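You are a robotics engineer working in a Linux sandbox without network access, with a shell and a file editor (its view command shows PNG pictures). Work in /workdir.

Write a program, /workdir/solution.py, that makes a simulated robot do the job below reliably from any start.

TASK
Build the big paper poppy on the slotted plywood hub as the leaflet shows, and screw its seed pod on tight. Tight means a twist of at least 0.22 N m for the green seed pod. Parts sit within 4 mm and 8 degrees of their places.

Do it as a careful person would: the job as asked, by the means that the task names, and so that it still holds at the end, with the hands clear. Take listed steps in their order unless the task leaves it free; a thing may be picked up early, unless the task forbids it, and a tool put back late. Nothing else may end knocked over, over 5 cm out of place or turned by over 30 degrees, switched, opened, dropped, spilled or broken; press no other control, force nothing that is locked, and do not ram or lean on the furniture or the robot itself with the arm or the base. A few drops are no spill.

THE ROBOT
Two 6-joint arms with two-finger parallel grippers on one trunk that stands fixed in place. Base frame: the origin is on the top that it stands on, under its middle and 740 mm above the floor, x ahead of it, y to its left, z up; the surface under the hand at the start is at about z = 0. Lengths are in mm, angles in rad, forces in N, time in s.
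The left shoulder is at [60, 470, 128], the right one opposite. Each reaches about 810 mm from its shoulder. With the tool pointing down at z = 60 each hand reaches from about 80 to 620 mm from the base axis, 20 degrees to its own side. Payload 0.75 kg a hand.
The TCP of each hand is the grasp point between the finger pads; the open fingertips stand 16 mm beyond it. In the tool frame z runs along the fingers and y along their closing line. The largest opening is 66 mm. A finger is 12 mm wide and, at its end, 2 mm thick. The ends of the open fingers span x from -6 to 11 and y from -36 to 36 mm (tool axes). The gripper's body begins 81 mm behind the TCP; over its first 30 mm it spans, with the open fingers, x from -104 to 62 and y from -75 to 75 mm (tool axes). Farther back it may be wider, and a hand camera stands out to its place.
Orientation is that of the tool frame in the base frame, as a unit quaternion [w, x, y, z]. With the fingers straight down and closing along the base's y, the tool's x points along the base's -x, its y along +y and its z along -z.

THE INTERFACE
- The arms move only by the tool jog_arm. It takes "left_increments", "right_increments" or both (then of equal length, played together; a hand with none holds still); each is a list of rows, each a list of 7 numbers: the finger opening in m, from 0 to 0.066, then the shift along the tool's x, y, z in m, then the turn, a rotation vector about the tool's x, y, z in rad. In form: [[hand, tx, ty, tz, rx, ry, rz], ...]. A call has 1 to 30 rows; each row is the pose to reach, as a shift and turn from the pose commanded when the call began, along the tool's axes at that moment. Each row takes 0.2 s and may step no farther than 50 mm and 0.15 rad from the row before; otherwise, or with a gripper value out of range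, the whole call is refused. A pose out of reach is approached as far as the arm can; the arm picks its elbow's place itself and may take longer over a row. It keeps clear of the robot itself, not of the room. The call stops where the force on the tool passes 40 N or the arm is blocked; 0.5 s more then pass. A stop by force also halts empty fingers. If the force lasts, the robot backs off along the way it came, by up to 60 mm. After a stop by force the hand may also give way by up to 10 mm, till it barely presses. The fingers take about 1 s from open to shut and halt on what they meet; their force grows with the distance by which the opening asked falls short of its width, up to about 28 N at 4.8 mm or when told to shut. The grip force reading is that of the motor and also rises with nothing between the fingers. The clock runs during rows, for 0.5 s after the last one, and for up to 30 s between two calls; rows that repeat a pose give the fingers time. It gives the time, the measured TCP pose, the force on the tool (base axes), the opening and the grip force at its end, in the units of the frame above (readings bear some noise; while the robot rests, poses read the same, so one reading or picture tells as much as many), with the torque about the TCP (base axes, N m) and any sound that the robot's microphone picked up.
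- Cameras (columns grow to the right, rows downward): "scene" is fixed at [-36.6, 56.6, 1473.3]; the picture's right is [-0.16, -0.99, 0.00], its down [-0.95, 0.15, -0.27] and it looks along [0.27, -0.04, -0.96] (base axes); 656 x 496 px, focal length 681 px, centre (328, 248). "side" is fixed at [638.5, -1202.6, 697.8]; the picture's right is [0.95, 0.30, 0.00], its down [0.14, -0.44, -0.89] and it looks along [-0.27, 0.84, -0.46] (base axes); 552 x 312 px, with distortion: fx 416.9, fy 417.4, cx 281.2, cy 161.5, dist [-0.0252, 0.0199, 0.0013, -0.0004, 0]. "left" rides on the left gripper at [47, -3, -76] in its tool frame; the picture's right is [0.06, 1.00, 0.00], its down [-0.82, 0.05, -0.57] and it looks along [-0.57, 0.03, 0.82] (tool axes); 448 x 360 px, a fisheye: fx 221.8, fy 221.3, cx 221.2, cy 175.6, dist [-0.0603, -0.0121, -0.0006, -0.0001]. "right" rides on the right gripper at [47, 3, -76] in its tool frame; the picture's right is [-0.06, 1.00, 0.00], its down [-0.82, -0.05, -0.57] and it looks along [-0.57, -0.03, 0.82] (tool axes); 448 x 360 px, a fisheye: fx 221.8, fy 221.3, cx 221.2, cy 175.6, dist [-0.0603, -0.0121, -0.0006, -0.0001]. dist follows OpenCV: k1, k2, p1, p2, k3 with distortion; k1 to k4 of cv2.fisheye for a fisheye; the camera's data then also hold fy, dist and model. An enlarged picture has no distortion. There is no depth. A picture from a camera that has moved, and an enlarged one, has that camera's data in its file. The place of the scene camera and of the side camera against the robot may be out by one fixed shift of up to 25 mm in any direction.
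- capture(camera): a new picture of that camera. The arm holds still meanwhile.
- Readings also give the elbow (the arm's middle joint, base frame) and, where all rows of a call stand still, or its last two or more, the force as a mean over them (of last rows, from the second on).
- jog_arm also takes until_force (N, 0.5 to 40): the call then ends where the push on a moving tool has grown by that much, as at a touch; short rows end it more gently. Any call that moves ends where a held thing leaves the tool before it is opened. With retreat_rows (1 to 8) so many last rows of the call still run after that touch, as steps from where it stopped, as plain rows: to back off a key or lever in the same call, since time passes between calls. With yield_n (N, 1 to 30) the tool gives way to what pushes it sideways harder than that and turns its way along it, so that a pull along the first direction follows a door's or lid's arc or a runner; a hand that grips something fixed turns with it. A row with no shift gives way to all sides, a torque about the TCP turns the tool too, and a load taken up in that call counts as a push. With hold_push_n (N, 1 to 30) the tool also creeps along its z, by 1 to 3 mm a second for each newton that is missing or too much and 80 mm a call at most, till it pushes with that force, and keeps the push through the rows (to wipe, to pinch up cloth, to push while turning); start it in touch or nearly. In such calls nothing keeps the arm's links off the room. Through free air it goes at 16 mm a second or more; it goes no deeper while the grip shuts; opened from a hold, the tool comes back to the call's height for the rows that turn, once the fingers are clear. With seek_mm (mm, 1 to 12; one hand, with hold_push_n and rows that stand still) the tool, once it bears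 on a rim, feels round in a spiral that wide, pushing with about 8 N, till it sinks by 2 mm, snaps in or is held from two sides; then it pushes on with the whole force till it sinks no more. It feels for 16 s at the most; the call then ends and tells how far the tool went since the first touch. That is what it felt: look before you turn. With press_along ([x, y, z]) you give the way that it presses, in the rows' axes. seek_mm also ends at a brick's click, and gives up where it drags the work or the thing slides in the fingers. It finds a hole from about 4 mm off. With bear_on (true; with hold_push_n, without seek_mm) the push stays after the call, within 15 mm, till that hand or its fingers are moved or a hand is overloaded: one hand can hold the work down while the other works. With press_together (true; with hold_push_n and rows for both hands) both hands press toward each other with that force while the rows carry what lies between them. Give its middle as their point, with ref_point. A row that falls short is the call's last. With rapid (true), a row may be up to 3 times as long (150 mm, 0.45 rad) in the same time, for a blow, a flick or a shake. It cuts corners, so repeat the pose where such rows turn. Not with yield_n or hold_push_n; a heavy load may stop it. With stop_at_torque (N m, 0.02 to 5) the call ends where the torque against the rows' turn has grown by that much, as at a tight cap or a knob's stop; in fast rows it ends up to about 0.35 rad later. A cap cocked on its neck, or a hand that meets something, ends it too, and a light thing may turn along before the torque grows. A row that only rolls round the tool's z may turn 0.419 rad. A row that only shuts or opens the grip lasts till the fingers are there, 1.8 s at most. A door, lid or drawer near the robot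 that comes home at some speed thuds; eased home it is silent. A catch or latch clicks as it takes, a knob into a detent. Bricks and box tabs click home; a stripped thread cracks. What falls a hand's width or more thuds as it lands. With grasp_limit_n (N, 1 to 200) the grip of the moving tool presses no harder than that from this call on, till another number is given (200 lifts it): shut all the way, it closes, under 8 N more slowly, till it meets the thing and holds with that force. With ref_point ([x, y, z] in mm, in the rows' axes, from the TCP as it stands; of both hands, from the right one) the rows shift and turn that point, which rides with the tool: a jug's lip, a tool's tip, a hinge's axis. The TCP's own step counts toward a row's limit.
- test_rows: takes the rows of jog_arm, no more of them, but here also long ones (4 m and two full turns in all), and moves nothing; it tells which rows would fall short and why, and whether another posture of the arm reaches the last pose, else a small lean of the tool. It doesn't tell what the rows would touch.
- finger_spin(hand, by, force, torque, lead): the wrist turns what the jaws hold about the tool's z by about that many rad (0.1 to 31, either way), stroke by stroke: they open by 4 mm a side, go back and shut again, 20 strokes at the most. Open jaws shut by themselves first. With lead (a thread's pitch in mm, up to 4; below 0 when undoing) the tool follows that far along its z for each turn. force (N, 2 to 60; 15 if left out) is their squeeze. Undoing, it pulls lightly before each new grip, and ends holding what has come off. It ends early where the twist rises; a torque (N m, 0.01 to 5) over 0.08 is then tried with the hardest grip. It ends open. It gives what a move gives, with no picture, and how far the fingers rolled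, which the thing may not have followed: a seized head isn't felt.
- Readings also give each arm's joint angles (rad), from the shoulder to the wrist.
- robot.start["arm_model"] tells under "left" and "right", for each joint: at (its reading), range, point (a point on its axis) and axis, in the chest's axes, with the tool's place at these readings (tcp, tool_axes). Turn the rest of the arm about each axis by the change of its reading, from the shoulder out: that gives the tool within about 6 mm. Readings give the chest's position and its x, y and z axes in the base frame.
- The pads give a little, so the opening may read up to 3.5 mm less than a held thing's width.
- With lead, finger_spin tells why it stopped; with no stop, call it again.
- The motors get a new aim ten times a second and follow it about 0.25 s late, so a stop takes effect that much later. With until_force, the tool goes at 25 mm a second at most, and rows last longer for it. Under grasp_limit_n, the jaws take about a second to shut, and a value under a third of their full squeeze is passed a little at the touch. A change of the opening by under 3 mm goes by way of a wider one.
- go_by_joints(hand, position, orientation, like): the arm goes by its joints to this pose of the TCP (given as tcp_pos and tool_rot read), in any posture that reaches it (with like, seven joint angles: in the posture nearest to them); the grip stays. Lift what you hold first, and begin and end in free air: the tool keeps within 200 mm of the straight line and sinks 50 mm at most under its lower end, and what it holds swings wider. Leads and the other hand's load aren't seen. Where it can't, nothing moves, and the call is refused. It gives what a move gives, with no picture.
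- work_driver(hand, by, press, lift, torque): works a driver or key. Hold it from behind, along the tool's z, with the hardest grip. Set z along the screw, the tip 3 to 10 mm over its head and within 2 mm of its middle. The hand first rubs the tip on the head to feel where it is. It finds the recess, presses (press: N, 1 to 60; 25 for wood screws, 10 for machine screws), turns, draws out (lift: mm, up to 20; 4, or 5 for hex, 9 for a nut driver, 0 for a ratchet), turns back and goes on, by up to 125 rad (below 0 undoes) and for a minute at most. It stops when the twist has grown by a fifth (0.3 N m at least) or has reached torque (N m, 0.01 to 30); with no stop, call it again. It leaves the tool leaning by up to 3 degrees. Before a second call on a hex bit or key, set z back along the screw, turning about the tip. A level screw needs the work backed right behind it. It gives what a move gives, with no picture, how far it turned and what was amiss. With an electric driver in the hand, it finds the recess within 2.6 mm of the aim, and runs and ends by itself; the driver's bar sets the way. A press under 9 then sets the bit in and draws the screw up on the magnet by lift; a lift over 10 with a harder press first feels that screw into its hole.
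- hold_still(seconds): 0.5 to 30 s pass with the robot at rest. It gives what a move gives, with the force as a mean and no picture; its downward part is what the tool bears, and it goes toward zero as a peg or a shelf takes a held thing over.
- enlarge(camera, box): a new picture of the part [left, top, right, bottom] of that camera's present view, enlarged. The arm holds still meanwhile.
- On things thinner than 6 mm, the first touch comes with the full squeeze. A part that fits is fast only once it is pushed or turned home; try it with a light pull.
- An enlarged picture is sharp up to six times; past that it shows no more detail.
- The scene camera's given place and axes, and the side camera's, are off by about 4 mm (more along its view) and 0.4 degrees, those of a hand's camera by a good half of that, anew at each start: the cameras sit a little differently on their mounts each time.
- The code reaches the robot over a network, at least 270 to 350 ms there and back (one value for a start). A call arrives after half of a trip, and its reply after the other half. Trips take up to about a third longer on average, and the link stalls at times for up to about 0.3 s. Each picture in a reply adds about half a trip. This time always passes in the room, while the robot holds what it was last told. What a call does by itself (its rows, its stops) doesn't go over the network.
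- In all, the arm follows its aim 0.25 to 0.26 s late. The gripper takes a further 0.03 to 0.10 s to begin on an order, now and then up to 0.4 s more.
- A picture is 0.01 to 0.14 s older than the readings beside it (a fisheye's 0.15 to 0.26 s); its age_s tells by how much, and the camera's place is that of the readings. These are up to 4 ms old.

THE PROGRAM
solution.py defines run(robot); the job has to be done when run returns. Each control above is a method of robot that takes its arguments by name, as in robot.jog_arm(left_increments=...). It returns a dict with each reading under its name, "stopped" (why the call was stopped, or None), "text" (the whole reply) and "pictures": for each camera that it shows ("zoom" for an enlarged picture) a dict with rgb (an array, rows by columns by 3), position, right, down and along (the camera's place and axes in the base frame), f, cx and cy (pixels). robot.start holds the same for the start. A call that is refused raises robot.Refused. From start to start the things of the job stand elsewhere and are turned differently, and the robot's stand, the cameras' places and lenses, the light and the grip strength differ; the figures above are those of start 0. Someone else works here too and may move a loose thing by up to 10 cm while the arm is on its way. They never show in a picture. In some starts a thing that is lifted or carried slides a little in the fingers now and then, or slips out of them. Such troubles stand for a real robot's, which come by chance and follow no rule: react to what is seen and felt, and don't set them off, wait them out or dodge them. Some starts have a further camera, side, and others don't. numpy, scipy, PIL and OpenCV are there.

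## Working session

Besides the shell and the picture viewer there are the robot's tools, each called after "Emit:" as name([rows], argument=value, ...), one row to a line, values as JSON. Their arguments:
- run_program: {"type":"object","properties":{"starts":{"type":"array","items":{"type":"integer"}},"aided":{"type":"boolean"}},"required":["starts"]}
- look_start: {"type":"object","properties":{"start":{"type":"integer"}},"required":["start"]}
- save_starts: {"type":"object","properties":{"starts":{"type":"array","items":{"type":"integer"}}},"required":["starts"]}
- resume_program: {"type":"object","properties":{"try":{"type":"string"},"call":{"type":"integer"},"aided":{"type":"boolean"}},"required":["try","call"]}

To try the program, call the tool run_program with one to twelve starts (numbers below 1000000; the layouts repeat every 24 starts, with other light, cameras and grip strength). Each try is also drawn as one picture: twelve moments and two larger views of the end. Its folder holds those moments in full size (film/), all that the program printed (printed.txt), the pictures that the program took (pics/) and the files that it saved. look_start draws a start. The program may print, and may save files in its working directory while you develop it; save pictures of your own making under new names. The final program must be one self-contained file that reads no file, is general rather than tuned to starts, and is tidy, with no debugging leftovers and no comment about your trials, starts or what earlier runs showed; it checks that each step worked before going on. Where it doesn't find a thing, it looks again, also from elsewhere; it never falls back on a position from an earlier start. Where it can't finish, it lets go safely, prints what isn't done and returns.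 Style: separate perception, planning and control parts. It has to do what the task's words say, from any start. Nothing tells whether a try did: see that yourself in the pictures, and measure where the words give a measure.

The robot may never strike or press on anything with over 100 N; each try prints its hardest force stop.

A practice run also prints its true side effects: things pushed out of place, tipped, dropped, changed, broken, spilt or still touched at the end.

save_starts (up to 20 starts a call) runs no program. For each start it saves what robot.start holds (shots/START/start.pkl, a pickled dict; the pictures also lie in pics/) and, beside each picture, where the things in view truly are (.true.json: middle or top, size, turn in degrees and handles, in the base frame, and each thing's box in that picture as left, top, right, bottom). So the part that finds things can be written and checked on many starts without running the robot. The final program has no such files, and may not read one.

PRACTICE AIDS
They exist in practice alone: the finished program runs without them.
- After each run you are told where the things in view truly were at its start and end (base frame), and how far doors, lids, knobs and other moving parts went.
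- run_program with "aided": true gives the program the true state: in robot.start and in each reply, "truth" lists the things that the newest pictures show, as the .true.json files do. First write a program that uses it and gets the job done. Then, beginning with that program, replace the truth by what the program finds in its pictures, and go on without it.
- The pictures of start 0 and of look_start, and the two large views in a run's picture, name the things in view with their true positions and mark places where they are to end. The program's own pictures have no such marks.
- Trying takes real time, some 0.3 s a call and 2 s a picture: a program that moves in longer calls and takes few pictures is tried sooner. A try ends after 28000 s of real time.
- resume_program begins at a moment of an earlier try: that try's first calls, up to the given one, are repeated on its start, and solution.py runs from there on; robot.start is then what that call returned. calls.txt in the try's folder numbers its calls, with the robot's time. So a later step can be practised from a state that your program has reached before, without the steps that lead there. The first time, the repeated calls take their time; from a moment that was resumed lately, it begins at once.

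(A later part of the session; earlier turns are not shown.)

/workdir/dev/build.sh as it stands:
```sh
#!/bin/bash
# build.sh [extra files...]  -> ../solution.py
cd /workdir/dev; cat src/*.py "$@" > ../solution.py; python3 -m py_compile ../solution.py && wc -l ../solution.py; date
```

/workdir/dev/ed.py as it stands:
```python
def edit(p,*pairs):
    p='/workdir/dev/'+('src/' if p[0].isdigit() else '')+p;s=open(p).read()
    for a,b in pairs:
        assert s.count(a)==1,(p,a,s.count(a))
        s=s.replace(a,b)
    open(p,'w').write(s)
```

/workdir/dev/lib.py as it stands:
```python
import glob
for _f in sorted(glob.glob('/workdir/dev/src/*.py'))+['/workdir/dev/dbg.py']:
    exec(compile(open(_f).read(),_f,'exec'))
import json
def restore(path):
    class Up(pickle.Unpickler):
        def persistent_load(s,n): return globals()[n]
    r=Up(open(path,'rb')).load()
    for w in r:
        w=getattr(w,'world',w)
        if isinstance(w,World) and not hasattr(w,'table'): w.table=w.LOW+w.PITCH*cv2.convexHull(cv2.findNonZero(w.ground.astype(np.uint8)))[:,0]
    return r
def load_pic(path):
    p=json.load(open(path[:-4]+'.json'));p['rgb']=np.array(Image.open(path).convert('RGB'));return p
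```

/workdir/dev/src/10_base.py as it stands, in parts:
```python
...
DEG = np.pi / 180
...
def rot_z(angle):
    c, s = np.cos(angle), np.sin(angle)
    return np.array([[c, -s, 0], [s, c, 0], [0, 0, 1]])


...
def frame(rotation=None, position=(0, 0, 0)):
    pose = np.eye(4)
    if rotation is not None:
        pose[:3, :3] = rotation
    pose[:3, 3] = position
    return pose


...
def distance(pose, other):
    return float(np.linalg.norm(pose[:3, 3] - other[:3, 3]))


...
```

```bash
cd /workdir/dev; cat src/50_job.py | tail -n +301; cat hooks.py
```

```text
            self.line_up(arm, entry.rim + 4)
            arm.sink(self.offset(arm)[2] - entry.rim + 8)
            if self.offset(arm)[2] > entry.inside:
                arm.seek(4, 8)
            if self.offset(arm)[2] <= entry.inside:
                break
            arm.rise(24, 6)
        else:
            raise Setback(f"the {NAMES[kind]} won't go in")
        if kind != "pod":
            with contextlib.suppress(Setback):
                arm.glide(shift(z=-self.offset(arm)[2]) @ arm.pose, 3, learn=False)
                for _ in range(4):
                    before = self.offset(arm)[2]
                    arm.bear_down(entry.force)
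                    if before - self.offset(arm)[2] < 0.5 and self.offset(arm)[2] < entry.home:
                        break
        self.let_go(arm)

    def press_home(self, arm, pose):
        """Press on a peg's head with the shut fingertips."""
        tool = frame(arm.pose[:3, :3], carry(pose, (0, 0, PEG_HEIGHT))) @ shift(-PAD_X, 0, -FINGER_TIP)
        arm.grip(0)
        self.come_down(arm, shift(z=1) @ tool, 6, (PAD_X, 0, FINGER_TIP))
        for _ in range(4):
            arm.bear_down(18)
        arm.rise(HOVER - 10, 8)
        arm.grip(self.move.grasp.opening)

    def confirm(self, arm):
        """See that the part just let go sits in its place, and only then count it as fitted."""
        world, part, place = self.world, self.move.part, self.move.place
        world.fitted.add(place)
        world.loose.remove(part)
        seen, above, middle = None, arm.angles, carry(world.hub.pose @ PLACES[place][1], (0, 0, 20))
        for attempt in range(4):
            with contextlib.suppress(Setback):
                if seen is not None and part.kind in BLADES:
                    self.travel(arm, above)
                    self.press_home(arm, seen)
                elif attempt:
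                    self.go_and_look(arm, middle, 130, above[5] + (-1) ** attempt * 0.4 * attempt)
                seen, view = None, self.eyes.from_hand(arm, middle, 85)
                self.measure_flower(view, 6)
                seen = sight_fitted(view, world, place)
                if seen is not None and is_home(place, inverse(world.hub.pose) @ seen):
                    return
        world.fitted.remove(place)
        if seen is not None:
            world.loose.append(Part(part.kind, seen))
        raise Setback(f"the {NAMES[part.kind]} doesn't sit right")

    def adopt(self, part):
        """Take over a petal that is found standing in a slot."""
        place = self.world.place_of(part)
        goal, grasp = self.world.hub.pose @ PLACES[place][1], GRASPS[part.kind][0]
        side = min(SIDES, key=lambda side: self.planner.strain_at(side, self.planner.space(part), goal @ grasp.tool, grasp))
        self.move = Move(0.0, side, part, grasp, goal, place)
        self.hover(self.arms[side], goal @ grasp.tool, HOVER + 5)
        self.confirm(self.arms[side])
        self.move = None

    # ---- screwing

    def measure_pod(self, arm, height):
        """Measure the flower, and how far the pod stands above its seat."""
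        view = self.eyes.from_hand(arm, carry(self.world.hub.pose, (0, 0, 45)), 54)
        self.measure_flower(view, 6)
        pose = sight_fitted(view, self.world, "pod", height)
        if pose is None:
            raise Setback("the seed pod isn't on the stud")
        return carry(inverse(self.world.hub.pose @ PLACES["pod"][1]), pose[:3, 3])[2]

    def over_pod(self, arm, height):
        """The tool's pose with the pod on its roll axis and the wrist wound back."""
        pod = carry(self.world.hub.pose @ PLACES["pod"][1], (0, 0, height))
        angles = self.rig.angles_for(arm.side, frame(DOWN, pod + (FINGER_TIP + 13) * UP))
        angles[5] = -self.HALF_STROKE
        return self.rig.tool(arm.side, angles)

    def stroke(self, arm, height):
        """Turn the pod on by one stroke, bearing on it so that the hub stays put; tells whether it came to a stop."""
        if not arm.seize(2 * POD_RADIUS - 2):
            raise Setback("the fingers missed the seed pod")
        arm.bear_down(6 if height > POD_TRAVEL - 2 else 12)
        rate = 0.4 if height > 2.6 else 0.1
        stopped = any(arm.roll(self.HALF_STROKE, rate, THREAD_PITCH, stop_at_torque=self.SEATING_TWIST) for _ in range(2))
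        self.idle_twists += [abs(arm.moment[2])] * (not stopped)
        arm.relax()
        return stopped

    def tighten(self, arm):
        """Twist the seated pod, bearing on it harder each time that the hub gives way first."""
        for force in (12, 14, 16, 18, 21, 24):
            arm.bear_down(force)
            arm.roll(0.16, 0.03)
            twist = abs(arm.moment[2]) - np.percentile(self.idle_twists, 75)
            tips = carry(inverse(self.world.hub.pose @ PLACES["pod"][1]), carry(arm.pose, (0, 0, FINGER_TIP)))
            if tips[2] < 2 or not arm.keeps_hold():
                break
            self.twist = max(self.twist, twist)
            if self.twist >= self.FINAL_TWIST:
                break
        arm.relax()

    def screw(self):
        """Turn the pod down stroke by stroke until it is seated and tight."""
        arm = self.nearest_arm(self.world.hub)
        self.twist = 0.0
        self.find_flower(arm)
        arm.opening = self.POD_OPENING
        self.hover(arm, self.over_pod(arm, POD_TRAVEL))
        heights = [self.measure_pod(arm, POD_TRAVEL / 2)]
        self.come_down(arm, self.over_pod(arm, heights[0]), POD_TOP - 4, (0, 0, 8))
        for _ in range(20):
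            arm.close_in(self.over_pod(arm, heights[-1]), (0, 0, 8), 0.8, 4)
            stopped = self.stroke(arm, heights[-1])
            if stopped and heights[-1] < 3 and arm.angles[5] < self.HALF_STROKE - 0.7:
                self.tighten(arm)
            if stopped and heights[-1] >= 3:
                arm.roll(-self.HALF_STROKE - arm.angles[5], 0.3, THREAD_PITCH)
                arm.relax()
            arm.grip(self.POD_OPENING)
            arm.roll(-self.HALF_STROKE - arm.angles[5])
            arm.relax()
            heights.append(self.measure_pod(arm, heights[-1]))
            self.tight = self.twist >= self.FINAL_TWIST and heights[-1] < 2
            if self.tight or (len(heights) > 4 and heights[-1] > POD_TRAVEL - 1.5):
                break
        arm.rise(HOVER + 10, 8)
        if not self.tight and heights[-1] > POD_TRAVEL - 1.5:
            self.world.fitted.remove("pod")
            self.world.loose.append(Part("pod", self.world.hub.pose @ PLACES["pod"][1] @ shift(z=heights[-1])))
        if not self.tight:
            raise Setback("the seed pod won't screw down")

    # ---- the whole

    def make_move(self):
        """Plan a move, look closely at its part, plan again, and carry the move out."""
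        inspected = []
        while True:
            move = self.move = self.planner.next_move()
            if move is None:
                part = next((part for part in self.world.due() if part not in inspected), None)
                if part is None:
                    raise Setback("no arm can get on from here")
                self.inspect(self.nearest_arm(part), part)
            elif move.part in inspected:
                break
            else:
                part = move.part
                self.inspect(self.arms[move.side], part, self.rig.angles_for(move.side, part.pose @ move.grasp.tool)[5])
            inspected.append(part)
            if self.world.place_of(part) is not None:
                self.adopt(part)
                return
        arm = self.arms[self.move.side]
        if self.move.grasp.width == self.move.grasp.opening:
            self.push(arm)
        elif overturned(self.move.part.kind, self.move.part.pose):
            self.pick_up(arm, self.move.part, self.move.grasp)
            self.turn_over(arm)
        elif self.move.place is None:
            self.pick_up(arm, self.move.part, self.move.grasp)
            self.put_down(arm)
        else:
            self.pick_up(arm, self.move.part, self.move.grasp)
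            self.fit_in(arm)
            self.confirm(arm)
        self.move = None

    def recover(self):
        """After a setback: set down what is still in the hand, and get the hands clear."""
        move = self.move
        if move is not None:
            self.planner.failures.update([move.part, move.place, (move.side, id(move.grasp.tool))])
        if self.grip is not None:
            arm = self.arms[move.side]
            with contextlib.suppress(Setback):
                if arm.keeps_hold():
                    arm.rise(20, 6)
                    self.move = self.planner.giving_up(move, self.grip)
                    self.put_down(arm)
            if self.grip is not None:
                arm.holding = None
                if arm.gap > 3:
                    arm.touch_down(arm.pose[2, 3] - 25)
                self.world.forget(move.part)
        self.move, self.grip = None, None
        for arm in self.arms.values():
            with contextlib.suppress(Setback):
                if arm.opening == 0:
                    arm.grip(min(arm.gap + 16, WIDE_OPEN))
                if arm.pose[2, 3] < 120:
                    arm.rise(HOVER, 8)

    def step(self):
        self.survey()
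        if not self.calibrated:
            self.calibrate()
        elif self.world.open_places():
            self.make_move()
        else:
            self.screw()

    def build(self):
        for arm in self.arms.values():
            arm.resync()
        self.world.map_fixtures(self.rig.view("scene", self.robot.start["pictures"]["scene"]))
        self.work()

    def work(self):
        patience = Counter({stage: 20 for stage in range(len(PLACES) + 1)})  # steps left for each stage of the flower
        while not self.tight and patience[len(self.world.fitted)] > 0:
            patience[len(self.world.fitted)] -= 1
            try:
                self.step()
            except Setback as setback:
                print(f"Setback: {setback}.")
                patience[len(self.world.fitted)] -= 1
                self.recover()
        for arm in self.arms.values():
            with contextlib.suppress(Setback):
                self.park(arm)

    def report(self):
        left_out = Counter(NAMES[PLACES[place][0]] for place in self.world.open_places())
        undone = [f"{count} x {name} not fitted" for name, count in left_out.items()]
        undone += ["the seed pod is not screwed tight"] * (not self.tight)
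        if undone:
            return "Not done: " + ", ".join(undone) + "."
        return f"The poppy is built, and its seed pod has borne a twist of {self.twist:.2f} N m."


def run(robot):
    builder = Builder(robot)
    builder.build()
    print(builder.report())


# ---------------------------------------------------------------- dev-only tracing
import traceback
_B=[None];_K=[0];_VIEWS=[]
def clock():
    return max(a.reply.get('clock',0) for a in _B[0].arms.values()) if _B[0] else 0
def fmt(x):
    if isinstance(x,Fit): return 'sh%.2f/%d'%(x.share,x.count)
    if isinstance(x,np.ndarray): return P(x) if x.shape==(4,4) else D(x) if x.shape==(6,) else str(x.round(1))
    if isinstance(x,(float,np.floating)): return '%.2f'%x
    return str(x)
_LOG=[]
def log(*a):
    with open('log.txt','a') as f: f.write('%4d '%clock()+' '.join(map(fmt,a))+'\n')
_TRUTH=[[]]
class Spy:
    def __init__(s,r,start=None): s._r=r;s.start=start or r.start;s.Refused=r.Refused;s.n=0
    def __getattr__(s,n):
        f=getattr(s._r,n)
        def g(**k):
            r=f(**k);s.n+=1
            if r.get('truth'): _TRUTH[0]=truth_things(r)
            extra=[l for l in r.get('text','').split('\n') if l and not l.startswith(('left_','right_','chest','clock','stops so far')) and 'joints allow' not in l and (not r.get('stopped') or r['stopped'] not in l)]
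            if n in('jog_arm','go_by_joints') and (r.get('stopped') or extra): log('   robot:',str(r.get('stopped'))[:130],' / '.join(extra)[:260])
            return r
        return g
def nearest_truth(kind,pose):
    c=[truth_pose(t) for t in _TRUTH[0] if kind in t['name'] and 'board' not in t['name']]
    if not c: return ''
    b=min(c,key=lambda q:distance(q,pose));return 'T'+P(b)
_refine=refine
_Q=[False]
def refine(view,outline,pose,doubt,reach):
    if _Q[0]: return _refine(view,outline,pose,doubt,reach)
    f=_refine(view,outline,pose,doubt,reach);_K[0]+=1;who=sys._getframe(1).f_code.co_name;who2=sys._getframe(2).f_code.co_name
    name='f%03d_%s'%(_K[0],who2 if who.startswith(('fit_petal','fit_supp')) else who)
    draw(view,name,[(outline,pose,(0,255,255)),(outline,f.pose,(255,0,255))]);log('   ',name,f,P(f.pose),'d',difference(pose,f.pose));return f
import sys
def wrap_method(cls,name,after=None,before=None):
    f=getattr(cls,name)
    def g(self,*a,**k):
        if before: before(self,*a,**k)
        r=f(self,*a,**k)
        if after: after(self,r,*a,**k)
        return r
    setattr(cls,name,g)
def mv(m): return 'None' if m is None else '%s %s %s->%s %s cost %.1f lean %.0f'%(m.side,m.part.kind,P(m.part.pose),m.place,P(m.goal),m.cost,np.degrees(np.arccos(-m.grasp.tool[2,2])))
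wrap_method(Planner,'next_move',lambda s,r:log('PLAN',mv(r)))
wrap_method(Planner,'onward',lambda s,r,m,g:log('  onward',None if r is None else (r.place,r.goal[:2,3].round()),'grip',difference(inverse(m.grasp.tool),g)))
wrap_method(Builder,'inspect',lambda s,r,a,p,*x:log('  inspected',P(p.pose),nearest_truth(p.kind,p.pose)))
wrap_method(Builder,'measure_seat',lambda s,r,a:log('  offset',r,'kin',s.offset(a)))
wrap_method(Builder,'measure_grip',lambda s,r,a:log('  grip',r,difference(inverse(s.move.grasp.tool),s.grip),nearest_truth(s.move.part.kind,a.pose@s.grip),P(a.pose@s.grip)))
wrap_method(Builder,'measure_pod',lambda s,r,a,h:log('  pod height',r,P(s.world.hub.pose),nearest_truth('pod',a.pose)))
wrap_method(Arm,'roll',lambda s,r,a,*x,**k:log('  roll',a,x,k,'stopped',r,'j6',s.angles[5],'Mz',s.moment[2],s.force,'z',s.pose[2,3]) if k or abs(a)<.3 else 0)
_sl=sight_loose
def dump(name,*things):
    class Pk(pickle.Pickler):
        def persistent_id(s,o): return o.__name__ if isinstance(o,type) and globals().get(o.__name__) is o and o.__name__ not in('Counter','Rotation') else None
    with open(name,'wb') as f: Pk(f).dump(things)
def sight_loose(view,world,part):
    v=copy.copy(view);v.rgb=v.rgb.astype(np.float16);_K[0]+=1;dump('loose%03d.pkl'%_K[0],v,world,part,_TRUTH[0])
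    return _sl(view,world,part)
_sh=sight_held
def sight_held(view,kind,grip,roughly):
    v=copy.copy(view);v.rgb=v.rgb.astype(np.float16);dump('held%03d.pkl'%_K[0],v,kind,grip,roughly,_TRUTH[0])
    _Q[0]=True;r=_sh(view,kind,grip,roughly);_Q[0]=False;_K[0]+=1
    draw(view,'f%03d_held'%_K[0],[(OUTLINES[kind],view.tool@grip,(0,255,255))]+([(OUTLINES[kind],view.tool@r,(255,0,255))] if r is not None else []))
    log('    f%03d_held'%_K[0],None if r is None else difference(grip,r));return r
_sf=sight_fitted
def sight_fitted(view,world,place,*a):
    r=_sf(view,world,place,*a);h=world.hub.pose@RESTING[place][1]
    if not a: log('  confirm',place,None if r is None else difference(h,r),nearest_truth(RESTING[place][0],h))
    return r
wrap_method(Builder,'let_go',lambda s,r,a:0,lambda s,a:log('  let go',s.offset(a) if s.move.place is not None else '',a.force))
wrap_method(Arm,'grip',lambda s,r,o:log('  gap',s.gap,s.reply[s.side+'_gripper_force']) if o==0 else 0)
wrap_method(Rig,'calibrate',lambda s,r,h:log('CAL',r[0],r[1],*[(s.joint_errors[x]/DEG).round(1).tolist() for x in SIDES],nearest_truth('hub',r[0])))
def _held(s,tag): 
    b=_B[0];log('  '+tag,b.offset(s) if b.grip is not None and b.move.place is not None else s.pose[:3,3],s.force)
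for _n in('sink','seek','bear_down'): wrap_method(Arm,_n,lambda s,r,*a,_n=_n,**k:_held(s,_n))
_ci=Arm.close_in
def close_in(self,goal,point,within,tries=5):
    ms=[];send=self.send
    def spy(c): send(c);ms.append((carry(self.pose,point)-carry(goal,point)).round(1).tolist())
    self.send=spy
    try: _ci(self,goal,point,within,tries)
    finally: del self.send
    log('  close_in',*ms)
Arm.close_in=close_in
_S=[0]
def _rev(s,r,view):
    _S[0]+=1
    if s.missing():
        v=copy.copy(view);v.rgb=v.rgb.astype(np.float16);dump('survey%03d.pkl'%_S[0],v,s,_TRUTH[0])
    c=Chart(view,World.LOW,World.HIGH);parts=[s.hub]*(s.hub is not None)+s.loose
    items=[(s.figure(p),p.pose) for p in parts]+[(board_figure(b.half),b.pose) for b in s.boards]+([([Patch(leaflet_face(),'card',True)],s.leaflet)] if s.leaflet is not None else [])
    Image.fromarray(chart_image(c.material,c,items)).save('s%02d.png'%_S[0]);log('SURVEY',_S[0],'missing',s.missing(),'hub',s.hub.pose if s.hub else None)
wrap_method(World,'review',_rev)
def snapshot(b):
    robot=b.robot;holders=[b,b.eyes,*b.arms.values()]
    for h in holders: h.robot=None
    rep={s:a.reply for s,a in b.arms.items()}
    for a in b.arms.values(): a.reply={k:v for k,v in a.reply.items() if k!='pictures'}
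    def plainify(o):
        if isinstance(o,(Builder,Rig,World,Planner,Eyes,Arm,Kinematics,Part,Board)): return None
    import io
    class Pk(pickle.Pickler):
        def persistent_id(s,o): return o.__name__ if isinstance(o,type) and globals().get(o.__name__) is o and o.__name__ not in('Counter','Rotation') else None
    try:
        with open('state%04d.pkl'%(robot.n+_N0[0]),'wb') as f: Pk(f).dump((b,robot.start))
    except Exception as e: log('snapshot failed',e)
    for h in holders: h.robot=robot
    log('STEP call',robot.n+_N0[0],'fitted',sorted(map(str,b.world.fitted)))
def restore(path):
    class Up(pickle.Unpickler):
        def persistent_load(s,n): return globals()[n]
    return Up(open(path,'rb')).load()
_N0=[0]
_SB=[0];_T0=[0];LIMIT=1900
def _limit(b):
    _SB[0]+=1
    if _SB[0]>=5 and not RESUME or _SB[0]>=8: b.recover_limit=True
wrap_method(Builder,'recover',lambda s,r:_limit(s))
def _before(b):
    snapshot(b)
    if getattr(b,'recover_limit',0) and not RESUME or clock()-_T0[0]>LIMIT: raise RuntimeError('dev limit')
wrap_method(Builder,'step',None,_before)
_print=print
def print(*a): _print('%d'%clock(),*a);log('PRINT',*a)
RESUME=None
def run(robot):
    try:
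        if RESUME:
            b,start=restore(RESUME);spy=Spy(robot,start);_N0[0]=int(RESUME[-8:-4]);_B[0]=b;_T0[0]=clock()
            w=b.world
            if not hasattr(w,'table'): w.table=w.LOW+w.PITCH*cv2.convexHull(cv2.findNonZero(w.ground.astype(np.uint8)))[:,0]
            if not hasattr(b.planner,'shifts'):
                b.planner.shifts=Counter()
                for a in b.arms.values(): a.kin.refused=[]
            for h in [b,b.eyes,*b.arms.values()]: h.robot=spy
            b.work()
        else:
            b=Builder(Spy(robot));_B[0]=b;b.build()
        print(b.report())
    except Exception:
        print(traceback.format_exc()[-700:] if 'dev limit' not in traceback.format_exc()[-40:] else 'dev limit')
```

```bash
cd /workdir/dev; grep -n "site = pose\|site is\|is hub.pose" src_bak1/30_planning.py src/30_planning.py; sed -n 270,308p src/30_planning.py
```

```text
src_bak1/30_planning.py:383:        least, hardest = (6, 4.0) if site is self.world.hub.pose else (16, 2.0)
src_bak1/30_planning.py:420:        if self.site is not None and distance(self.site, hub.pose) > 25:
src_bak1/30_planning.py:429:            if within and np.linalg.norm(pose[:2, 3]) > POLE_FOOT + FLOWER_RADIUS + (14 if pose is hub.pose else 24):
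src_bak1/30_planning.py:438:            for turn in (0,) if pose is hub.pose or pose is self.site else (0, 15, -15, 30, -30, 45):
src_bak1/30_planning.py:439:                site = pose @ frame(rot_z(turn * DEG))
src_bak1/30_planning.py:442:                if room < (6 if pose is hub.pose else 22) or cost + estimate - base - 1.5 > best[0]:
src_bak1/30_planning.py:450:                    move = None if pose is hub.pose else self.cheapest(hub, picks, [(0, site, None)], fixtures)
src_bak1/30_planning.py:451:                    if move or pose is hub.pose:
src_bak1/30_planning.py:466:        if self.site is None:
src/30_planning.py:425:        least, hardest = (6, 4.0) if site is self.world.hub.pose else (16, 2.0)
src/30_planning.py:441:        space, spare = Space(fixture_cloud(self.world)), 0 if site is self.world.hub.pose else 8
src/30_planning.py:464:        if self.site is not None and distance(self.site, hub.pose) > 25:
src/30_planning.py:473:            if within and np.linalg.norm(pose[:2, 3]) > POLE_FOOT + FLOWER_RADIUS + (14 if pose is hub.pose else 24):
src/30_planning.py:482:            for turn in (0,) if pose is hub.pose or pose is self.site else (0, 15, -15, 30, -30, 45):
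src/30_planning.py:483:                site = pose @ frame(rot_z(turn * DEG))
src/30_planning.py:486:                if room < (6 if pose is hub.pose else 22) or cost + estimate - base - 1.5 > best[0]:
src/30_planning.py:494:                    move = None if pose is hub.pose else self.cheapest(hub, picks, [(0, site, None)], fixtures)
src/30_planning.py:495:                    if move or pose is hub.pose:
src/30_planning.py:510:        if self.site is None:
        found = False
        for grasp, side in itertools.product(grasps or grasps_for(part), sides):
            if found and grasp.cost >= LAST_RESORT:
                return
            strain = self.strain_at(side, space, part.pose @ grasp.tool, grasp)
            if np.isfinite(strain):
                found = found or grasp.cost < LAST_RESORT
                yield grasp.cost + strain + 0.4 * self.failures[side, id(grasp.tool)], side, grasp

    def way_out(self, part):
        """The sideways shift with which a part is best begun to be lifted, to keep it off its neighbours."""
        others = [carry(other.pose, self.cloud(other)) for other in [self.world.hub] + self.world.loose if other is not part]
        space, points = Space(ROBOT_CLOUD, *others), carry(part.pose, self.cloud(part))
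        return max([np.zeros(3)] + list(circle(9, 0, 8)) * (not stands(part.kind, part.pose)),
                   key=lambda aside: min(space.room_for(points + aside + height * UP, 9.0) for height in (3, 10, 20)))

    def picks_now(self, part):
        """All ways to take a part as things stand, the cheapest first."""
        own = flower_cloud(self.world.fitted, post=False) if part.kind == "hub" else CLOUDS[part.kind]
        beyond_grip = own[np.hypot(own[:, 0], own[:, 1]) > (16 if part.kind in (*BLADES, "hub") else 40)]
        return sorted(self.picks(part, self.space(part, extra=[carry(part.pose, beyond_grip)])), key=lambda entry: entry[0])

    def cheapest(self, part, picks, goals, space, limit=np.inf):
        """The best move out of some picks and some (cost, pose, place) goals, if one costs less than limit."""
        best = None
        for pick_cost, side, grasp in picks:
            for goal_cost, goal, place in goals:
                cost = pick_cost + goal_cost
                if cost < limit - 0.05 and (grasp.fits or place is None):
                    cost += self.strain_at(side, space, goal @ grasp.tool, grasp)
                    if cost < limit:
                        best, limit = Move(cost, side, part, grasp, goal, place), cost
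        return best

    def fitting_goals(self, kind, hub):
        turns = [np.eye(4)] if kind in BLADES else headings((0, 0, 0), 360, 30)
        return [(0.3 * self.failures[place], hub @ PLACES[place][1] @ turn, place)
                for place in self.world.open_places(kind) for turn in turns]
```

```bash
cd /workdir/dev; cat > /tmp/e.py <<'E'
from ed import edit
edit('30_planning.py',
("                site = pose @ frame(rot_z(turn * DEG))\n","                site = pose @ frame(rot_z(turn * DEG)) if turn else pose\n                if not turn and pose is not hub.pose and distance(pose, hub.pose) < 25:\n                    continue\n"),
("least, hardest = (6, 4.0) if site","least, hardest = (9, 3.0) if site"))
E
PYTHONPATH=. python3 /tmp/e.py; (timeout 560 python3 study.py 0 1 2 3 4 5 6 7 8 9 10 11 > /tmp/sa.txt &  timeout 560 python3 study.py 12 13 14 15 16 17 18 19 20 21 22 23 > /tmp/sb.txt; wait); cat /tmp/sa.txt /tmp/sb.txt
```

```text
0 13 t2/11 l:r>(96,88)0.4 r:s>(136,-162)0.4 r:h>(329,-9)0.1 L6 L0 L2 L4 R5 R1 R7(2.6) R3 Lr Rp
1 12 t6/14 l:s>(155,162)2.0 r:h>(310,-9)0.1 L2 L4 L0 L6 L1 R5 R3 R7 Rr Rp
2 13 t6/10 l:s>(157,167)0.8 l:h>(272,9)0.1 L0 L4 L6 L2 L7 R1 R5 r:s>(136,-162)1.1 R3 Lr Rp
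3 13 t1/9 r:p>(386,-226)0.1 l:r>(77,108)0.2 r:h>(234,-66)0.1 R2 L6(1.3) L0(1.1) L4 R5 R1 R3(1.6) R7 Lr Rp
4 13 t6/13 r:l>(152,-193)0.2 l:h>(253,-9)0.1 l:h>(253,9)0.1 R4 L6 L2 L0 R5 R1 R3 R7(1.0) Lr Rp
5 13 t3/13 l:p>(77,-88)0.1 l:r>(19,128)0.2 r:h>(272,-28)0.4 L2 L0 L6 L4 R1 R7(1.2) R3 R5 Lr Lp
6 13 t2/12 r:p>(135,-88)0.2 r:h>(348,-9)0.1 L2 L0 L6 L4 R7 R3 R1(1.5) r:s>(193,-172)1.3 R5 Lr Lp
7 12 t5/10 l:r>(193,285)0.2 l:h>(272,47)0.1 L2 L4 L0 L6(1.4) R3(1.4) R7 R5 R1(1.1) Lr Rp
8 14 t4/14 l:r>(115,265)0.3 r:p>(405,-187)0.3 l:h>(234,66)0.1 L6 L4 L2 L0 R3 R5 R1 r:s>(436,-7)0.8 R7 Lr Rp
9 13 t3/12 r:h>(424,-141)0.1 R2(1.1) R0 l:l>(184,63)0.8 R6 l:l>(86,63)1.8 R4(1.2) R1 R7 R5 R3 Rr Rp
10 12 t4/9 r:s>(136,-162)0.4 l:h>(253,28)0.1 L0 L6 L2 L4 R7 R5 R3 R1 Lr Lp
11 14 t3/15 l:h>(424,141)0.1 L2 L0 L6 L4(1.6) L1(1.9) r:s>(69,228)0.8 L3 r:s>(18,142)1.0 L7 r:s>(69,208)0.8 L5 Lr Lp
12 14 t3/12 l:h>(367,141)0.1 L6 L0 L2 L4 l:h>(386,141)0.1 L1 L5(1.4) r:s>(156,184)0.8 L7 r:s>(114,85)0.7 L3 Lr Lp(1.1)
13 13 t3/10 l:r>(135,147)0.2 r:h>(348,9)0.3 L0 L2 L6 L4 R1 R3 R7 r:s>(509,-145)1.0 R5 Lr Rp
14 14 t2/10 l:r>(77,147)0.2 r:h>(253,-28)0.1 L6 L2 L0 L4 R7 R1 r:s>(116,-221)1.3 R5 r:s>(116,-221)7.0 R3 Lr Lp
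15 14 t3/10 r:r>(77,-128)0.2 l:h>(234,66)0.1 L2 L6 L0 l:l>(96,246)0.8 L4 R7 R5(2.1) R1 l:s>(119,246)2.8 L3 Rr Rp(2.3)
16 15 t3/14 l:p>(19,167)0.2 r:r>(482,-88)0.3 l:h>(234,66)0.1 L6 L4(1.1) l:l>(502,311)0.8 L0 l:l>(77,355)8.1 L2(3.1) R1 L7 R3 R5(2.4) Rr Lp
17 13 t1/9 l:p>(193,128)0.8 l:s>(116,113)0.5 L0 L6 L4 l:l>(446,390)7.6 L2 R5 L3 R7 R1(1.3) Lr Lp
18 14 t3/12 r:s>(36,203)0.6 r:s>(119,-226)1.1 r:r>(193,-305)0.3 r:h>(234,-66)0.1 L2 L6 L0 L4 R3 L1 R5 R7(1.1) Rr Rp
19 14 t4/14 r:p>(115,-108)0.1 l:r>(115,226)0.2 l:h>(272,47)0.1 L0 L4 L6 L2 L5 R1 R3 r:s>(456,-66)0.9 R7 Lr Rp
20 15 t2/10 l:r>(19,187)0.2 r:s>(157,-147)0.9 l:h>(234,66)0.1 L6(1.1) L4 L2 l:l>(263,503)1.2 L0 R7 R5 R1 r:s>(157,-147)2.8 R3 Lr Rp
21 13 t2/10 l:r>(115,206)0.2 r:p>(154,-206)0.2 l:h>(253,9)0.3 L6 L0 L2 L4 R3(1.3) R7(1.2) R5 R1 Lr Rp
22 14 t5/17 l:r>(77,147)0.1 l:h>(272,47)0.1 r:s>(116,-162)0.4 l:h>(253,28)0.1 L6 L0 L4 L2 R7 R3 R1 R5(1.1) Lr Rp
23 14 t1/10 l:r>(115,246)0.1 r:s>(155,-162)0.4 l:p>(38,187)0.2 l:h>(234,66)0.1 L4 L0 L6 L2 R7 R3 R5 R1 Lr Lp
```

```bash
cd /workdir/dev; ./build.sh dbg.py hooks.py drops.py
```

```text
2732 ../solution.py
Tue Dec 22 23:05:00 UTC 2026
```

Emit:
run_program(starts=[48,49,50,52,53,54], aided=true)

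```text
start 48: the program ran to its end; ended at 1179 s after 586 calls; force stops 0; side effects: none; picture: runs/040_start48/film.png
truly, at the start (base frame, mm): slotted plywood hub middle [425.0, -102.0, 30.0], turned 90.0 degrees; large red petal middle [220.0, 317.0, 36.0], turned 104.0 degrees; large red petal middle [519.0, 356.0, 8.0], turned 90.0 degrees; large red petal middle [255.0, 175.0, 36.0], turned 104.0 degrees; large red petal middle [439.0, 183.0, 22.0], turned -162.0 degrees; small orange petal middle [271.0, -9.0, 9.0], turned -7.0 degrees; small orange petal middle [478.0, -261.0, 9.0], turned -78.0 degrees; small orange petal middle [50.0, -302.0, 9.0], turned -123.0 degrees; small orange petal middle [515.0, -406.0, 9.0], turned -104.0 degrees; black stamen ring middle [440.0, 27.0, 6.0], turned 145.0 degrees; green seed pod middle [180.0, -105.0, 15.0], turned -108.0 degrees; large petal board middle [334.0, 214.0, 14.0], turned -76.0 degrees; small petal board middle [354.0, -304.0, 14.0], turned -90.0 degrees; leaflet middle [682.0, 4.0, 133.0], turned -92.0 degrees
truly, at the end (base frame, mm): slotted plywood hub middle [276.0, -51.0, 30.0], turned 76.0 degrees; large red petal middle [250.0, -153.0, 30.0], turned -104.0 degrees; large red petal middle [302.0, 52.0, 30.0], turned 76.0 degrees; large red petal middle [173.0, -24.0, 30.0], turned 166.0 degrees; large red petal middle [379.0, -77.0, 30.0], turned -14.0 degrees; small orange petal middle [238.0, 12.0, 47.0], turned 121.0 degrees; small orange petal middle [339.0, -13.0, 47.0], turned 31.0 degrees; small orange petal middle [50.0, -302.0, 9.0], turned -123.0 degrees; small orange petal middle [213.0, -88.0, 47.0], turned -149.0 degrees; black stamen ring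 middle [440.0, 27.0, 6.0], turned 145.0 degrees; green seed pod middle [101.0, 68.0, 15.0], turned -108.0 degrees; small petal board middle [354.0, -305.0, 14.0], turned -90.0 degrees
177 Setback: dropped on purpose.
251 Setback: dropped on purpose.
362 Setback: dropped on purpose.
471 Setback: dropped on purpose.
612 Setback: dropped on purpose.
722 Setback: dropped on purpose.
834 Setback: dropped on purpose.
1016 Setback: the fingers have landed on something.
1058 Setback: the fingers have landed on something.
1097 Setback: the fingers have landed on something.
1133 Setback: the right arm can't reach there.
1176 Setback: the fingers have landed on something.
1178 dev limit

start 49: the program ran to its end; ended at 2586 s after 927 calls; force stops 0; side effects: none; picture: runs/040_start49/film.png
truly, at the start (base frame, mm): slotted plywood hub middle [301.0, -71.0, 30.0], turned -94.0 degrees; large red petal middle [236.0, 356.0, 14.0], turned -69.0 degrees; large red petal middle [470.0, 410.0, 8.0], turned 18.0 degrees; large red petal middle [285.0, 194.0, 36.0], turned 90.0 degrees; large red petal middle [481.0, 105.0, 20.0], turned 151.0 degrees; small orange petal middle [229.0, -281.0, 15.0], turned -43.0 degrees; small orange petal middle [507.0, -54.0, 9.0], turned 113.0 degrees; small orange petal middle [285.0, -414.0, 53.0], turned -90.0 degrees; small orange petal middle [460.0, -476.0, 9.0], turned 41.0 degrees; black stamen ring middle [101.0, -31.0, 6.0], turned 11.0 degrees; green seed pod middle [140.0, -152.0, 15.0], turned -105.0 degrees; large petal board middle [371.0, 213.0, 14.0], turned -90.0 degrees; small petal board middle [354.0, -304.0, 14.0], turned -90.0 degrees; leaflet middle [702.0, -70.0, 133.0], turned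 -91.0 degrees
truly, at the end (base frame, mm): slotted plywood hub middle [369.0, -66.0, 30.0], turned -49.0 degrees; large red petal middle [440.0, -145.0, 30.0], turned -49.0 degrees; large red petal middle [289.0, -136.0, 30.0], turned -139.0 degrees; large red petal middle [448.0, 4.0, 30.0], turned 41.0 degrees; large red petal middle [299.0, 14.0, 30.0], turned 131.0 degrees; small orange petal middle [365.0, -139.0, 47.0], turned -94.0 degrees; small orange petal middle [453.0, -74.0, 33.0], turned -8.0 degrees; small orange petal middle [296.0, -61.0, 47.0], turned 176.0 degrees; small orange petal middle [445.0, -77.0, 45.0], turned 77.0 degrees; black stamen ring middle [136.0, -186.0, 6.0], turned 6.0 degrees; green seed pod middle [178.0, -94.0, 15.0], turned -97.0 degrees; leaflet middle [702.0, -70.0, 133.0], turned -91.0 degrees; large petal board middle [371.0, 213.0, 14.0], turned -90.0 degrees; small petal board middle [354.0, -304.0, 14.0], turned -90.0 degrees
344 Setback: dropped on purpose.
436 Setback: dropped on purpose.
536 Setback: dropped on purpose.
591 Setback: the seed pod has moved.
748 Setback: the seed pod has moved.
1573 Setback: dropped on purpose.
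1892 Setback: dropped on purpose.
2063 Setback: a small petal isn't where it was.
2237 Setback: a small petal isn't where it was.
2411 Setback: a small petal isn't where it was.
2585 Setback: a small petal isn't where it was.
2585 dev limit

start 50: the program ran to its end; ended at 1672 s after 786 calls; force stops 0; side effects: none; picture: runs/040_start50/film.png
truly, at the start (base frame, mm): slotted plywood hub middle [360.0, 73.0, 30.0], turned -99.0 degrees; large red petal middle [269.0, 499.0, 8.0], turned 179.0 degrees; large red petal middle [434.0, 496.0, 8.0], turned -96.0 degrees; large red petal middle [285.0, 294.0, 36.0], turned 90.0 degrees; large red petal middle [457.0, 294.0, 36.0], turned 90.0 degrees; small orange petal middle [123.0, 89.0, 9.0], turned -140.0 degrees; small orange petal middle [458.0, -148.0, 26.0], turned -173.0 degrees; small orange petal middle [339.0, -445.0, 9.0], turned -121.0 degrees; small orange petal middle [156.0, -270.0, 9.0], turned -126.0 degrees; black stamen ring middle [149.0, 320.0, 6.0], turned -33.0 degrees; green seed pod middle [502.0, -4.0, 15.0], turned -96.0 degrees; large petal board middle [371.0, 313.0, 14.0], turned -90.0 degrees; small petal board middle [407.0, -211.0, 14.0], turned -84.0 degrees; leaflet middle [683.0, 13.0, 133.0], turned -82.0 degrees
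truly, at the end (base frame, mm): slotted plywood hub middle [292.0, 12.0, 30.0], turned -101.0 degrees; large red petal middle [188.0, 32.0, 30.0], turned 169.0 degrees; large red petal middle [396.0, -7.0, 30.0], turned -11.0 degrees; large red petal middle [311.0, 116.0, 30.0], turned 79.0 degrees; large red petal middle [272.0, -92.0, 30.0], turned -101.0 degrees; small orange petal middle [332.0, -49.0, 47.0], turned -56.0 degrees; small orange petal middle [232.0, -29.0, 47.0], turned -146.0 degrees; small orange petal middle [251.0, 73.0, 47.0], turned 124.0 degrees; small orange petal middle [352.0, 54.0, 47.0], turned 34.0 degrees; black stamen ring middle [292.0, 13.0, 45.0], turned -172.0 degrees; green seed pod middle [390.0, -35.0, 52.0], turned 39.0 degrees
44 Setback: the views of the hub disagree.
170 Setback: dropped on purpose.
384 Setback: dropped on purpose.
722 Setback: dropped on purpose.
961 Setback: dropped on purpose.
1072 Setback: dropped on purpose.
1224 Setback: no arm can get on from here.
1372 Setback: no arm can get on from here.
1520 Setback: no arm can get on from here.
1671 Setback: no arm can get on from here.
1671 dev limit

start 52: the program ran to its end; ended at 1728 s after 877 calls; force stops 0; side effects: none; picture: runs/040_start52/film.png
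truly, at the start (base frame, mm): slotted plywood hub middle [347.0, 2.0, 30.0], turned -90.0 degrees; large red petal middle [285.0, 305.0, 20.0], turned 57.0 degrees; large red petal middle [586.0, 476.0, 8.0], turned 143.0 degrees; large red petal middle [163.0, -14.0, 8.0], turned -36.0 degrees; large red petal middle [493.0, 217.0, 18.0], turned -167.0 degrees; small orange petal middle [446.0, -159.0, 12.0], turned -52.0 degrees; small orange petal middle [474.0, -35.0, 9.0], turned -180.0 degrees; small orange petal middle [294.0, -371.0, 11.0], turned 30.0 degrees; small orange petal middle [466.0, -433.0, 9.0], turned 144.0 degrees; black stamen ring middle [511.0, 69.0, 6.0], turned -162.0 degrees; green seed pod middle [221.0, -214.0, 15.0], turned -157.0 degrees; large petal board middle [408.0, 253.0, 14.0], turned -88.0 degrees; small petal board middle [354.0, -254.0, 14.0], turned -90.0 degrees; leaflet middle [704.0, -14.0, 133.0], turned -93.0 degrees
truly, at the end (base frame, mm): slotted plywood hub middle [431.0, -38.0, 30.0], turned -42.0 degrees; large red petal middle [510.0, -109.0, 30.0], turned -42.0 degrees; large red petal middle [360.0, -116.0, 30.0], turned -132.0 degrees; large red petal middle [353.0, 33.0, 30.0], turned 138.0 degrees; large red petal middle [503.0, 40.0, 30.0], turned 48.0 degrees; small orange petal middle [427.0, 35.0, 47.0], turned 93.0 degrees; small orange petal middle [504.0, -35.0, 47.0], turned 3.0 degrees; small orange petal middle [358.0, -41.0, 47.0], turned -177.0 degrees; small orange petal middle [435.0, -111.0, 47.0], turned -87.0 degrees; black stamen ring middle [431.0, -37.0, 45.0], turned 109.0 degrees; green seed pod middle [431.0, -38.0, 73.0], turned 24.0 degrees; small petal board middle [354.0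, -254.0, 14.0], turned -90.0 degrees; leaflet middle [704.0, -14.0, 133.0], turned -93.0 degrees; large petal board middle [408.0, 253.0, 14.0], turned -88.0 degrees
234 Setback: dropped on purpose.
369 Setback: dropped on purpose.
688 Setback: dropped on purpose.
1394 Setback: dropped on purpose.
1447 Setback: the small petal can't be fitted as it sits in the fingers.
1563 Setback: dropped on purpose.
1652 Setback: dropped on purpose.
1726 dev limit

start 53: the program ran to its end; ended at 1414 s after 764 calls; force stops 0; side effects: none; picture: runs/040_start53/film.png
truly, at the start (base frame, mm): slotted plywood hub middle [468.0, -26.0, 30.0], turned -11.0 degrees; large red petal middle [255.0, 377.0, 8.0], turned 108.0 degrees; large red petal middle [455.0, 413.0, 8.0], turned 55.0 degrees; large red petal middle [150.0, 183.0, 8.0], turned -139.0 degrees; large red petal middle [457.0, 194.0, 36.0], turned 90.0 degrees; small orange petal middle [96.0, -247.0, 9.0], turned -67.0 degrees; small orange petal middle [451.0, -210.0, 24.0], turned -109.0 degrees; small orange petal middle [272.0, -473.0, 9.0], turned 45.0 degrees; small orange petal middle [413.0, -510.0, 9.0], turned -82.0 degrees; black stamen ring middle [178.0, 11.0, 6.0], turned 108.0 degrees; green seed pod middle [295.0, 7.0, 15.0], turned -52.0 degrees; large petal board middle [371.0, 213.0, 14.0], turned -90.0 degrees; small petal board middle [367.0, -299.0, 14.0], turned -90.0 degrees; leaflet middle [683.0, 39.0, 133.0], turned -91.0 degrees
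truly, at the end (base frame, mm): slotted plywood hub middle [255.0, -27.0, 30.0], turned -26.0 degrees; large red petal middle [208.0, -122.0, 30.0], turned -116.0 degrees; large red petal middle [160.0, 20.0, 30.0], turned 154.0 degrees; large red petal middle [301.0, 68.0, 30.0], turned 64.0 degrees; large red petal middle [350.0, -74.0, 30.0], turned -26.0 degrees; small orange petal middle [231.0, 42.0, 47.0], turned 109.0 degrees; small orange petal middle [185.0, -51.0, 47.0], turned -161.0 degrees; small orange petal middle [278.0, -97.0, 47.0], turned -71.0 degrees; small orange petal middle [324.0, -4.0, 47.0], turned 19.0 degrees; black stamen ring middle [255.0, -28.0, 45.0], turned 41.0 degrees; green seed pod middle [255.0, -27.0, 73.0], turned 112.0 degrees; large petal board middle [370.0, 215.0, 14.0], turned -90.0 degrees; small petal board middle [367.0, -299.0, 14.0], turned -90.0 degrees; leaflet middle [683.0, 39.0, 133.0], turned -91.0 degrees
261 Setback: dropped on purpose.
403 Setback: dropped on purpose.
528 Setback: dropped on purpose.
606 Setback: the large petal can't be fitted as it sits in the fingers.
802 Setback: dropped on purpose.
914 Setback: dropped on purpose.
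1179 Setback: dropped on purpose.
1220 Setback: something has slipped in the left hand.
1346 Setback: dropped on purpose.
1413 dev limit

start 54: the program ran to its end; ended at 1597 s after 741 calls; force stops 0; side effects: none; picture: runs/040_start54/film.png
truly, at the start (base frame, mm): slotted plywood hub middle [407.0, -68.0, 30.0], turned -77.0 degrees; large red petal middle [301.0, 495.0, 8.0], turned -46.0 degrees; large red petal middle [570.0, 367.0, 8.0], turned -87.0 degrees; large red petal middle [252.0, 237.0, 36.0], turned 92.0 degrees; large red petal middle [449.0, 156.0, 18.0], turned 89.0 degrees; small orange petal middle [287.0, -243.0, 53.0], turned -96.0 degrees; small orange petal middle [124.0, -236.0, 9.0], turned -93.0 degrees; small orange petal middle [326.0, -399.0, 9.0], turned 177.0 degrees; small orange petal middle [490.0, -292.0, 9.0], turned -62.0 degrees; black stamen ring middle [165.0, 1.0, 6.0], turned -81.0 degrees; green seed pod middle [263.0, -101.0, 15.0], turned -55.0 degrees; large petal board middle [337.0, 258.0, 14.0], turned -88.0 degrees; small petal board middle [354.0, -268.0, 14.0], turned -96.0 degrees; leaflet middle [646.0, 45.0, 133.0], turned -90.0 degrees
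truly, at the end (base frame, mm): slotted plywood hub middle [347.0, -5.0, 30.0], turned -46.0 degrees; large red petal middle [424.0, 68.0, 30.0], turned 44.0 degrees; large red petal middle [274.0, 72.0, 30.0], turned 134.0 degrees; large red petal middle [270.0, -78.0, 30.0], turned -136.0 degrees; large red petal middle [420.0, -81.0, 30.0], turned -46.0 degrees; small orange petal middle [420.0, -7.0, 47.0], turned -1.0 degrees; small orange petal middle [348.0, 68.0, 47.0], turned 89.0 degrees; small orange petal middle [273.0, -3.0, 47.0], turned 179.0 degrees; small orange petal middle [345.0, -78.0, 47.0], turned -91.0 degrees; black stamen ring middle [290.0, -20.0, 55.0], turned -105.0 degrees; green seed pod middle [132.0, -87.0, 15.0], turned -55.0 degrees; small petal board middle [351.0, -268.0, 14.0], turned -95.0 degrees
214 Setback: dropped on purpose.
406 Setback: dropped on purpose.
512 Setback: dropped on purpose.
669 Setback: dropped on purpose.
784 Setback: dropped on purpose.
1001 Setback: dropped on purpose.
1151 Setback: no arm can get on from here.
1298 Setback: no arm can get on from here.
1447 Setback: no arm can get on from here.
1595 Setback: no arm can get on from here.
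1595 dev limit
```

```bash
cd /workdir/dev; cat lg.sh; ./lg.sh 040_start48 940 1180 | cut -c1-220 | head -90
```

```text
#!/bin/bash
# lg.sh run from to [all]
f=/workdir/runs/$1/log.txt
sed -E 's/(left|right) joints allow a turn about the tool.s z of: \[[^]]*\]( \/ )?//g; s/stops so far: [0-9]+, the hardest at [0-9]+ N( \/ )?//' $f | grep -vE "robot: None *$" | awk -v a=${2:-0} -v b=${3:-99999} '$1>=a && $1<=b' | { if [ -n "$4" ]; then cat; else grep -v " f[0-9][0-9][0-9]_"; fi; } | cut -c1-200
 941   close_in [1.6, -0.8, 0.4] [0.7, 0.9, 0.8] [-0.2, -0.7, -0.2]
 943   sink [ 461.  -223.2   33.8] [2.  0.3 1.2]
 944   gap 14.90 25.00
 956   grip True (-0.6 -1.6 0.2 deg, 1.40 0.03 -2.39 mm) T[235.1 -72.7 46.2 | yaw -149.0 tilt 1.0] [229.3 -71.1 43.8 | yaw -149.4 tilt 1.8]
 956   offset [20.6 -3.3 39.2] kin [21.4 -3.1 40.4]
 964   close_in [0.8, 0.3, 0.7] [0.6, 0.2, -0.2]
 964   offset [-1.5 -0.1 19.6] kin [-0.6  0.4 19.8]
 971   close_in [-1.1, 0.6, -0.1] [-0.6, -0.4, 0.5] [-0.0, -0.2, -0.2]
 971   offset [-0.8 -0.1 19.4] kin [ 0.1  0.5 19.8]
 974   sink [ 1.5 -0.3 11.5] [-0.3 -2.   5.7]
 977   bear_down [ 1.7 -0.2 -0.7] [ 2.2  2.2 14.1]
 978   bear_down [ 1.8 -0.2 -0.8] [ 1.4  3.1 14.8]
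 978   let go [ 1.8 -0.2 -0.8] [ 1.4  3.1 14.8]
 982   confirm 5 (-1.1 0.0 -0.2 deg, 0.75 -0.29 0.21 mm) T[252.0 -64.6 5.6 | yaw -149.0 tilt 4.0]
 982 STEP call 506 fitted ['0', '1', '2', '3', '4', '5', '6']
 994 SURVEY 18 missing [] hub [273.6 -48.3 -0.8 | yaw -14.7 tilt 0.0]
 994 PLAN right small [78.6 -248.1 3.9 | yaw -120.0 tilt 41.0]->None [116.7 -162.1 3.9 | yaw 160.0 tilt 41.0] cost 1.0 lean 28
1006   inspected [81.8 -248.9 2.8 | yaw -123.4 tilt 40.7] T[83.4 -250.6 3.3 | yaw -123.0 tilt 41.0]
1006 PLAN right small [81.8 -248.9 2.8 | yaw -123.4 tilt 40.7]->7 [287.7 -72.5 3.2 | yaw -59.7 tilt 0.0] cost 2.5 lean 20
1015   close_in [0.1, 1.0, 0.1]
1015    robot: None right hand out of reach, approached as far as the arm can: row 3 (row 3: the arm would meet the robot's body; short by 4.0 mm and 0.0 rad)
1016   sink [  68.4 -269.1   39.9] [1.1 0.5 2. ]
1016 PRINT Setback: the fingers have landed on something.
1018 STEP call 520 fitted ['0', '1', '2', '3', '4', '5', '6']
1030 SURVEY 19 missing [] hub [273.6 -48.3 -0.8 | yaw -14.7 tilt 0.0]
1030 PLAN right small [81.2 -248.5 2.4 | yaw -123.7 tilt 41.3]->7 [287.7 -72.5 3.2 | yaw -59.7 tilt 0.0] cost 3.4 lean 20
1041   inspected [81.6 -248.8 1.5 | yaw -123.8 tilt 40.5] T[83.4 -250.6 3.3 | yaw -123.0 tilt 41.0]
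1041 PLAN right small [81.6 -248.8 1.5 | yaw -123.8 tilt 40.5]->7 [287.7 -72.5 3.2 | yaw -59.7 tilt 0.0] cost 3.3 lean 20
1056   close_in [0.9, 0.8, 0.8] [0.9, 0.9, -1.3] [-1.0, -1.0, 0.5] [-0.2, 0.2, -0.2]
1056    robot: None right hand out of reach, approached as far as the arm can: row 3 (row 3: the arm would meet the robot's body; short by 3.0 mm and 0.0 rad)
1058   sink [  68.5 -269.1   38.6] [0.9 0.7 1.7]
1058 PRINT Setback: the fingers have landed on something.
1060 STEP call 537 fitted ['0', '1', '2', '3', '4', '5', '6']
1071 SURVEY 20 missing [] hub [273.6 -48.3 -0.8 | yaw -14.7 tilt 0.0]
1071 PLAN right small [81.8 -248.7 1.8 | yaw -123.4 tilt 41.0]->7 [287.7 -72.5 3.2 | yaw -59.7 tilt 0.0] cost 4.1 lean 20
1083   inspected [81.3 -248.9 1.4 | yaw -123.6 tilt 40.5] T[83.4 -250.6 3.3 | yaw -123.0 tilt 41.0]
1083 PLAN right small [81.3 -248.9 1.4 | yaw -123.6 tilt 40.5]->7 [287.7 -72.5 3.2 | yaw -59.7 tilt 0.0] cost 4.0 lean 20
1096   close_in [0.6, 1.2, -0.7] [0.7, -1.4, 0.8] [-0.5, 0.1, 0.5]
1096    robot: None right hand out of reach, approached as far as the arm can: row 3 (row 3: the arm would meet the robot's body; short by 3.0 mm and 0.0 rad)
1097   sink [  67.5 -268.6   38.4] [0.3 0.4 2.2]
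1097 PRINT Setback: the fingers have landed on something.
1099 STEP call 553 fitted ['0', '1', '2', '3', '4', '5', '6']
1110 SURVEY 21 missing [] hub [273.6 -48.3 -0.8 | yaw -14.7 tilt 0.0]
1110 PLAN right small [81.1 -248.5 1.7 | yaw -123.5 tilt 40.9]->7 [287.7 -72.5 3.2 | yaw -59.7 tilt 0.0] cost 4.7 lean 20
1122   inspected [81.6 -249.1 1.5 | yaw -123.8 tilt 40.5] T[83.4 -250.6 3.3 | yaw -123.0 tilt 41.0]
1122 PLAN right small [81.6 -249.1 1.5 | yaw -123.8 tilt 40.5]->7 [287.7 -72.5 3.2 | yaw -59.7 tilt 0.0] cost 4.7 lean 20
1131   close_in [0.3, 1.0, -0.9]
1131    robot: None right hand out of reach, approached as far as the arm can: row 4 (row 4: the arm would meet the robot's body; short by 6.0 mm and 0.0 rad)
1133 PRINT Setback: the right arm can't reach there.
1135 STEP call 568 fitted ['0', '1', '2', '3', '4', '5', '6']
1147 SURVEY 22 missing [] hub [273.6 -48.3 -0.8 | yaw -14.7 tilt 0.0]
1147 PLAN right small [81.2 -248.8 1.9 | yaw -123.7 tilt 40.9]->None [116.7 -162.1 3.9 | yaw 160.0 tilt 41.0] cost 1.0 lean 28
1159   inspected [82.1 -248.9 2.4 | yaw -123.3 tilt 40.6] T[83.4 -250.6 3.3 | yaw -123.0 tilt 41.0]
1159 PLAN right small [82.1 -248.9 2.4 | yaw -123.3 tilt 40.6]->7 [287.7 -72.5 3.2 | yaw -59.7 tilt 0.0] cost 4.5 lean 12
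1166    robot: None right hand out of reach, approached as far as the arm can: row 4 (row 4: the arm would meet the robot's body; short by 5.0 mm and 0.0 rad)
1167    robot: None right hand out of reach, approached as far as the arm can: row 5 (row 5: the arm would meet the robot's body; short by 4.0 mm and 0.0 rad)
1169    robot: None right hand out of reach, approached as far as the arm can: row 5 (row 5: the arm would meet the robot's body; short by 4.0 mm and 0.0 rad)
1171    robot: None right hand out of reach, approached as far as the arm can: row 5 (row 5: the arm would meet the robot's body; short by 4.0 mm and 0.0 rad)
1173    robot: None right hand out of reach, approached as far as the arm can: row 5 (row 5: the arm would meet the robot's body; short by 5.0 mm and 0.0 rad)
1175   close_in [-0.6, 0.5, 8.6] [-0.2, -0.1, 8.4] [1.0, -0.4, 7.5] [-0.2, -0.4, 7.8] [0.1, 0.7, 8.3]
1175    robot: None right hand out of reach, approached as far as the arm can: row 1 (row 1: the arm would meet the robot's body; short by 5.0 mm and 0.0 rad)
1176   sink [  67.1 -269.6   57. ] [ 0.6 -0.3  1.6]
1176 PRINT Setback: the fingers have landed on something.
1178 STEP call 586 fitted ['0', '1', '2', '3', '4', '5', '6']
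1178 PRINT dev limit
```

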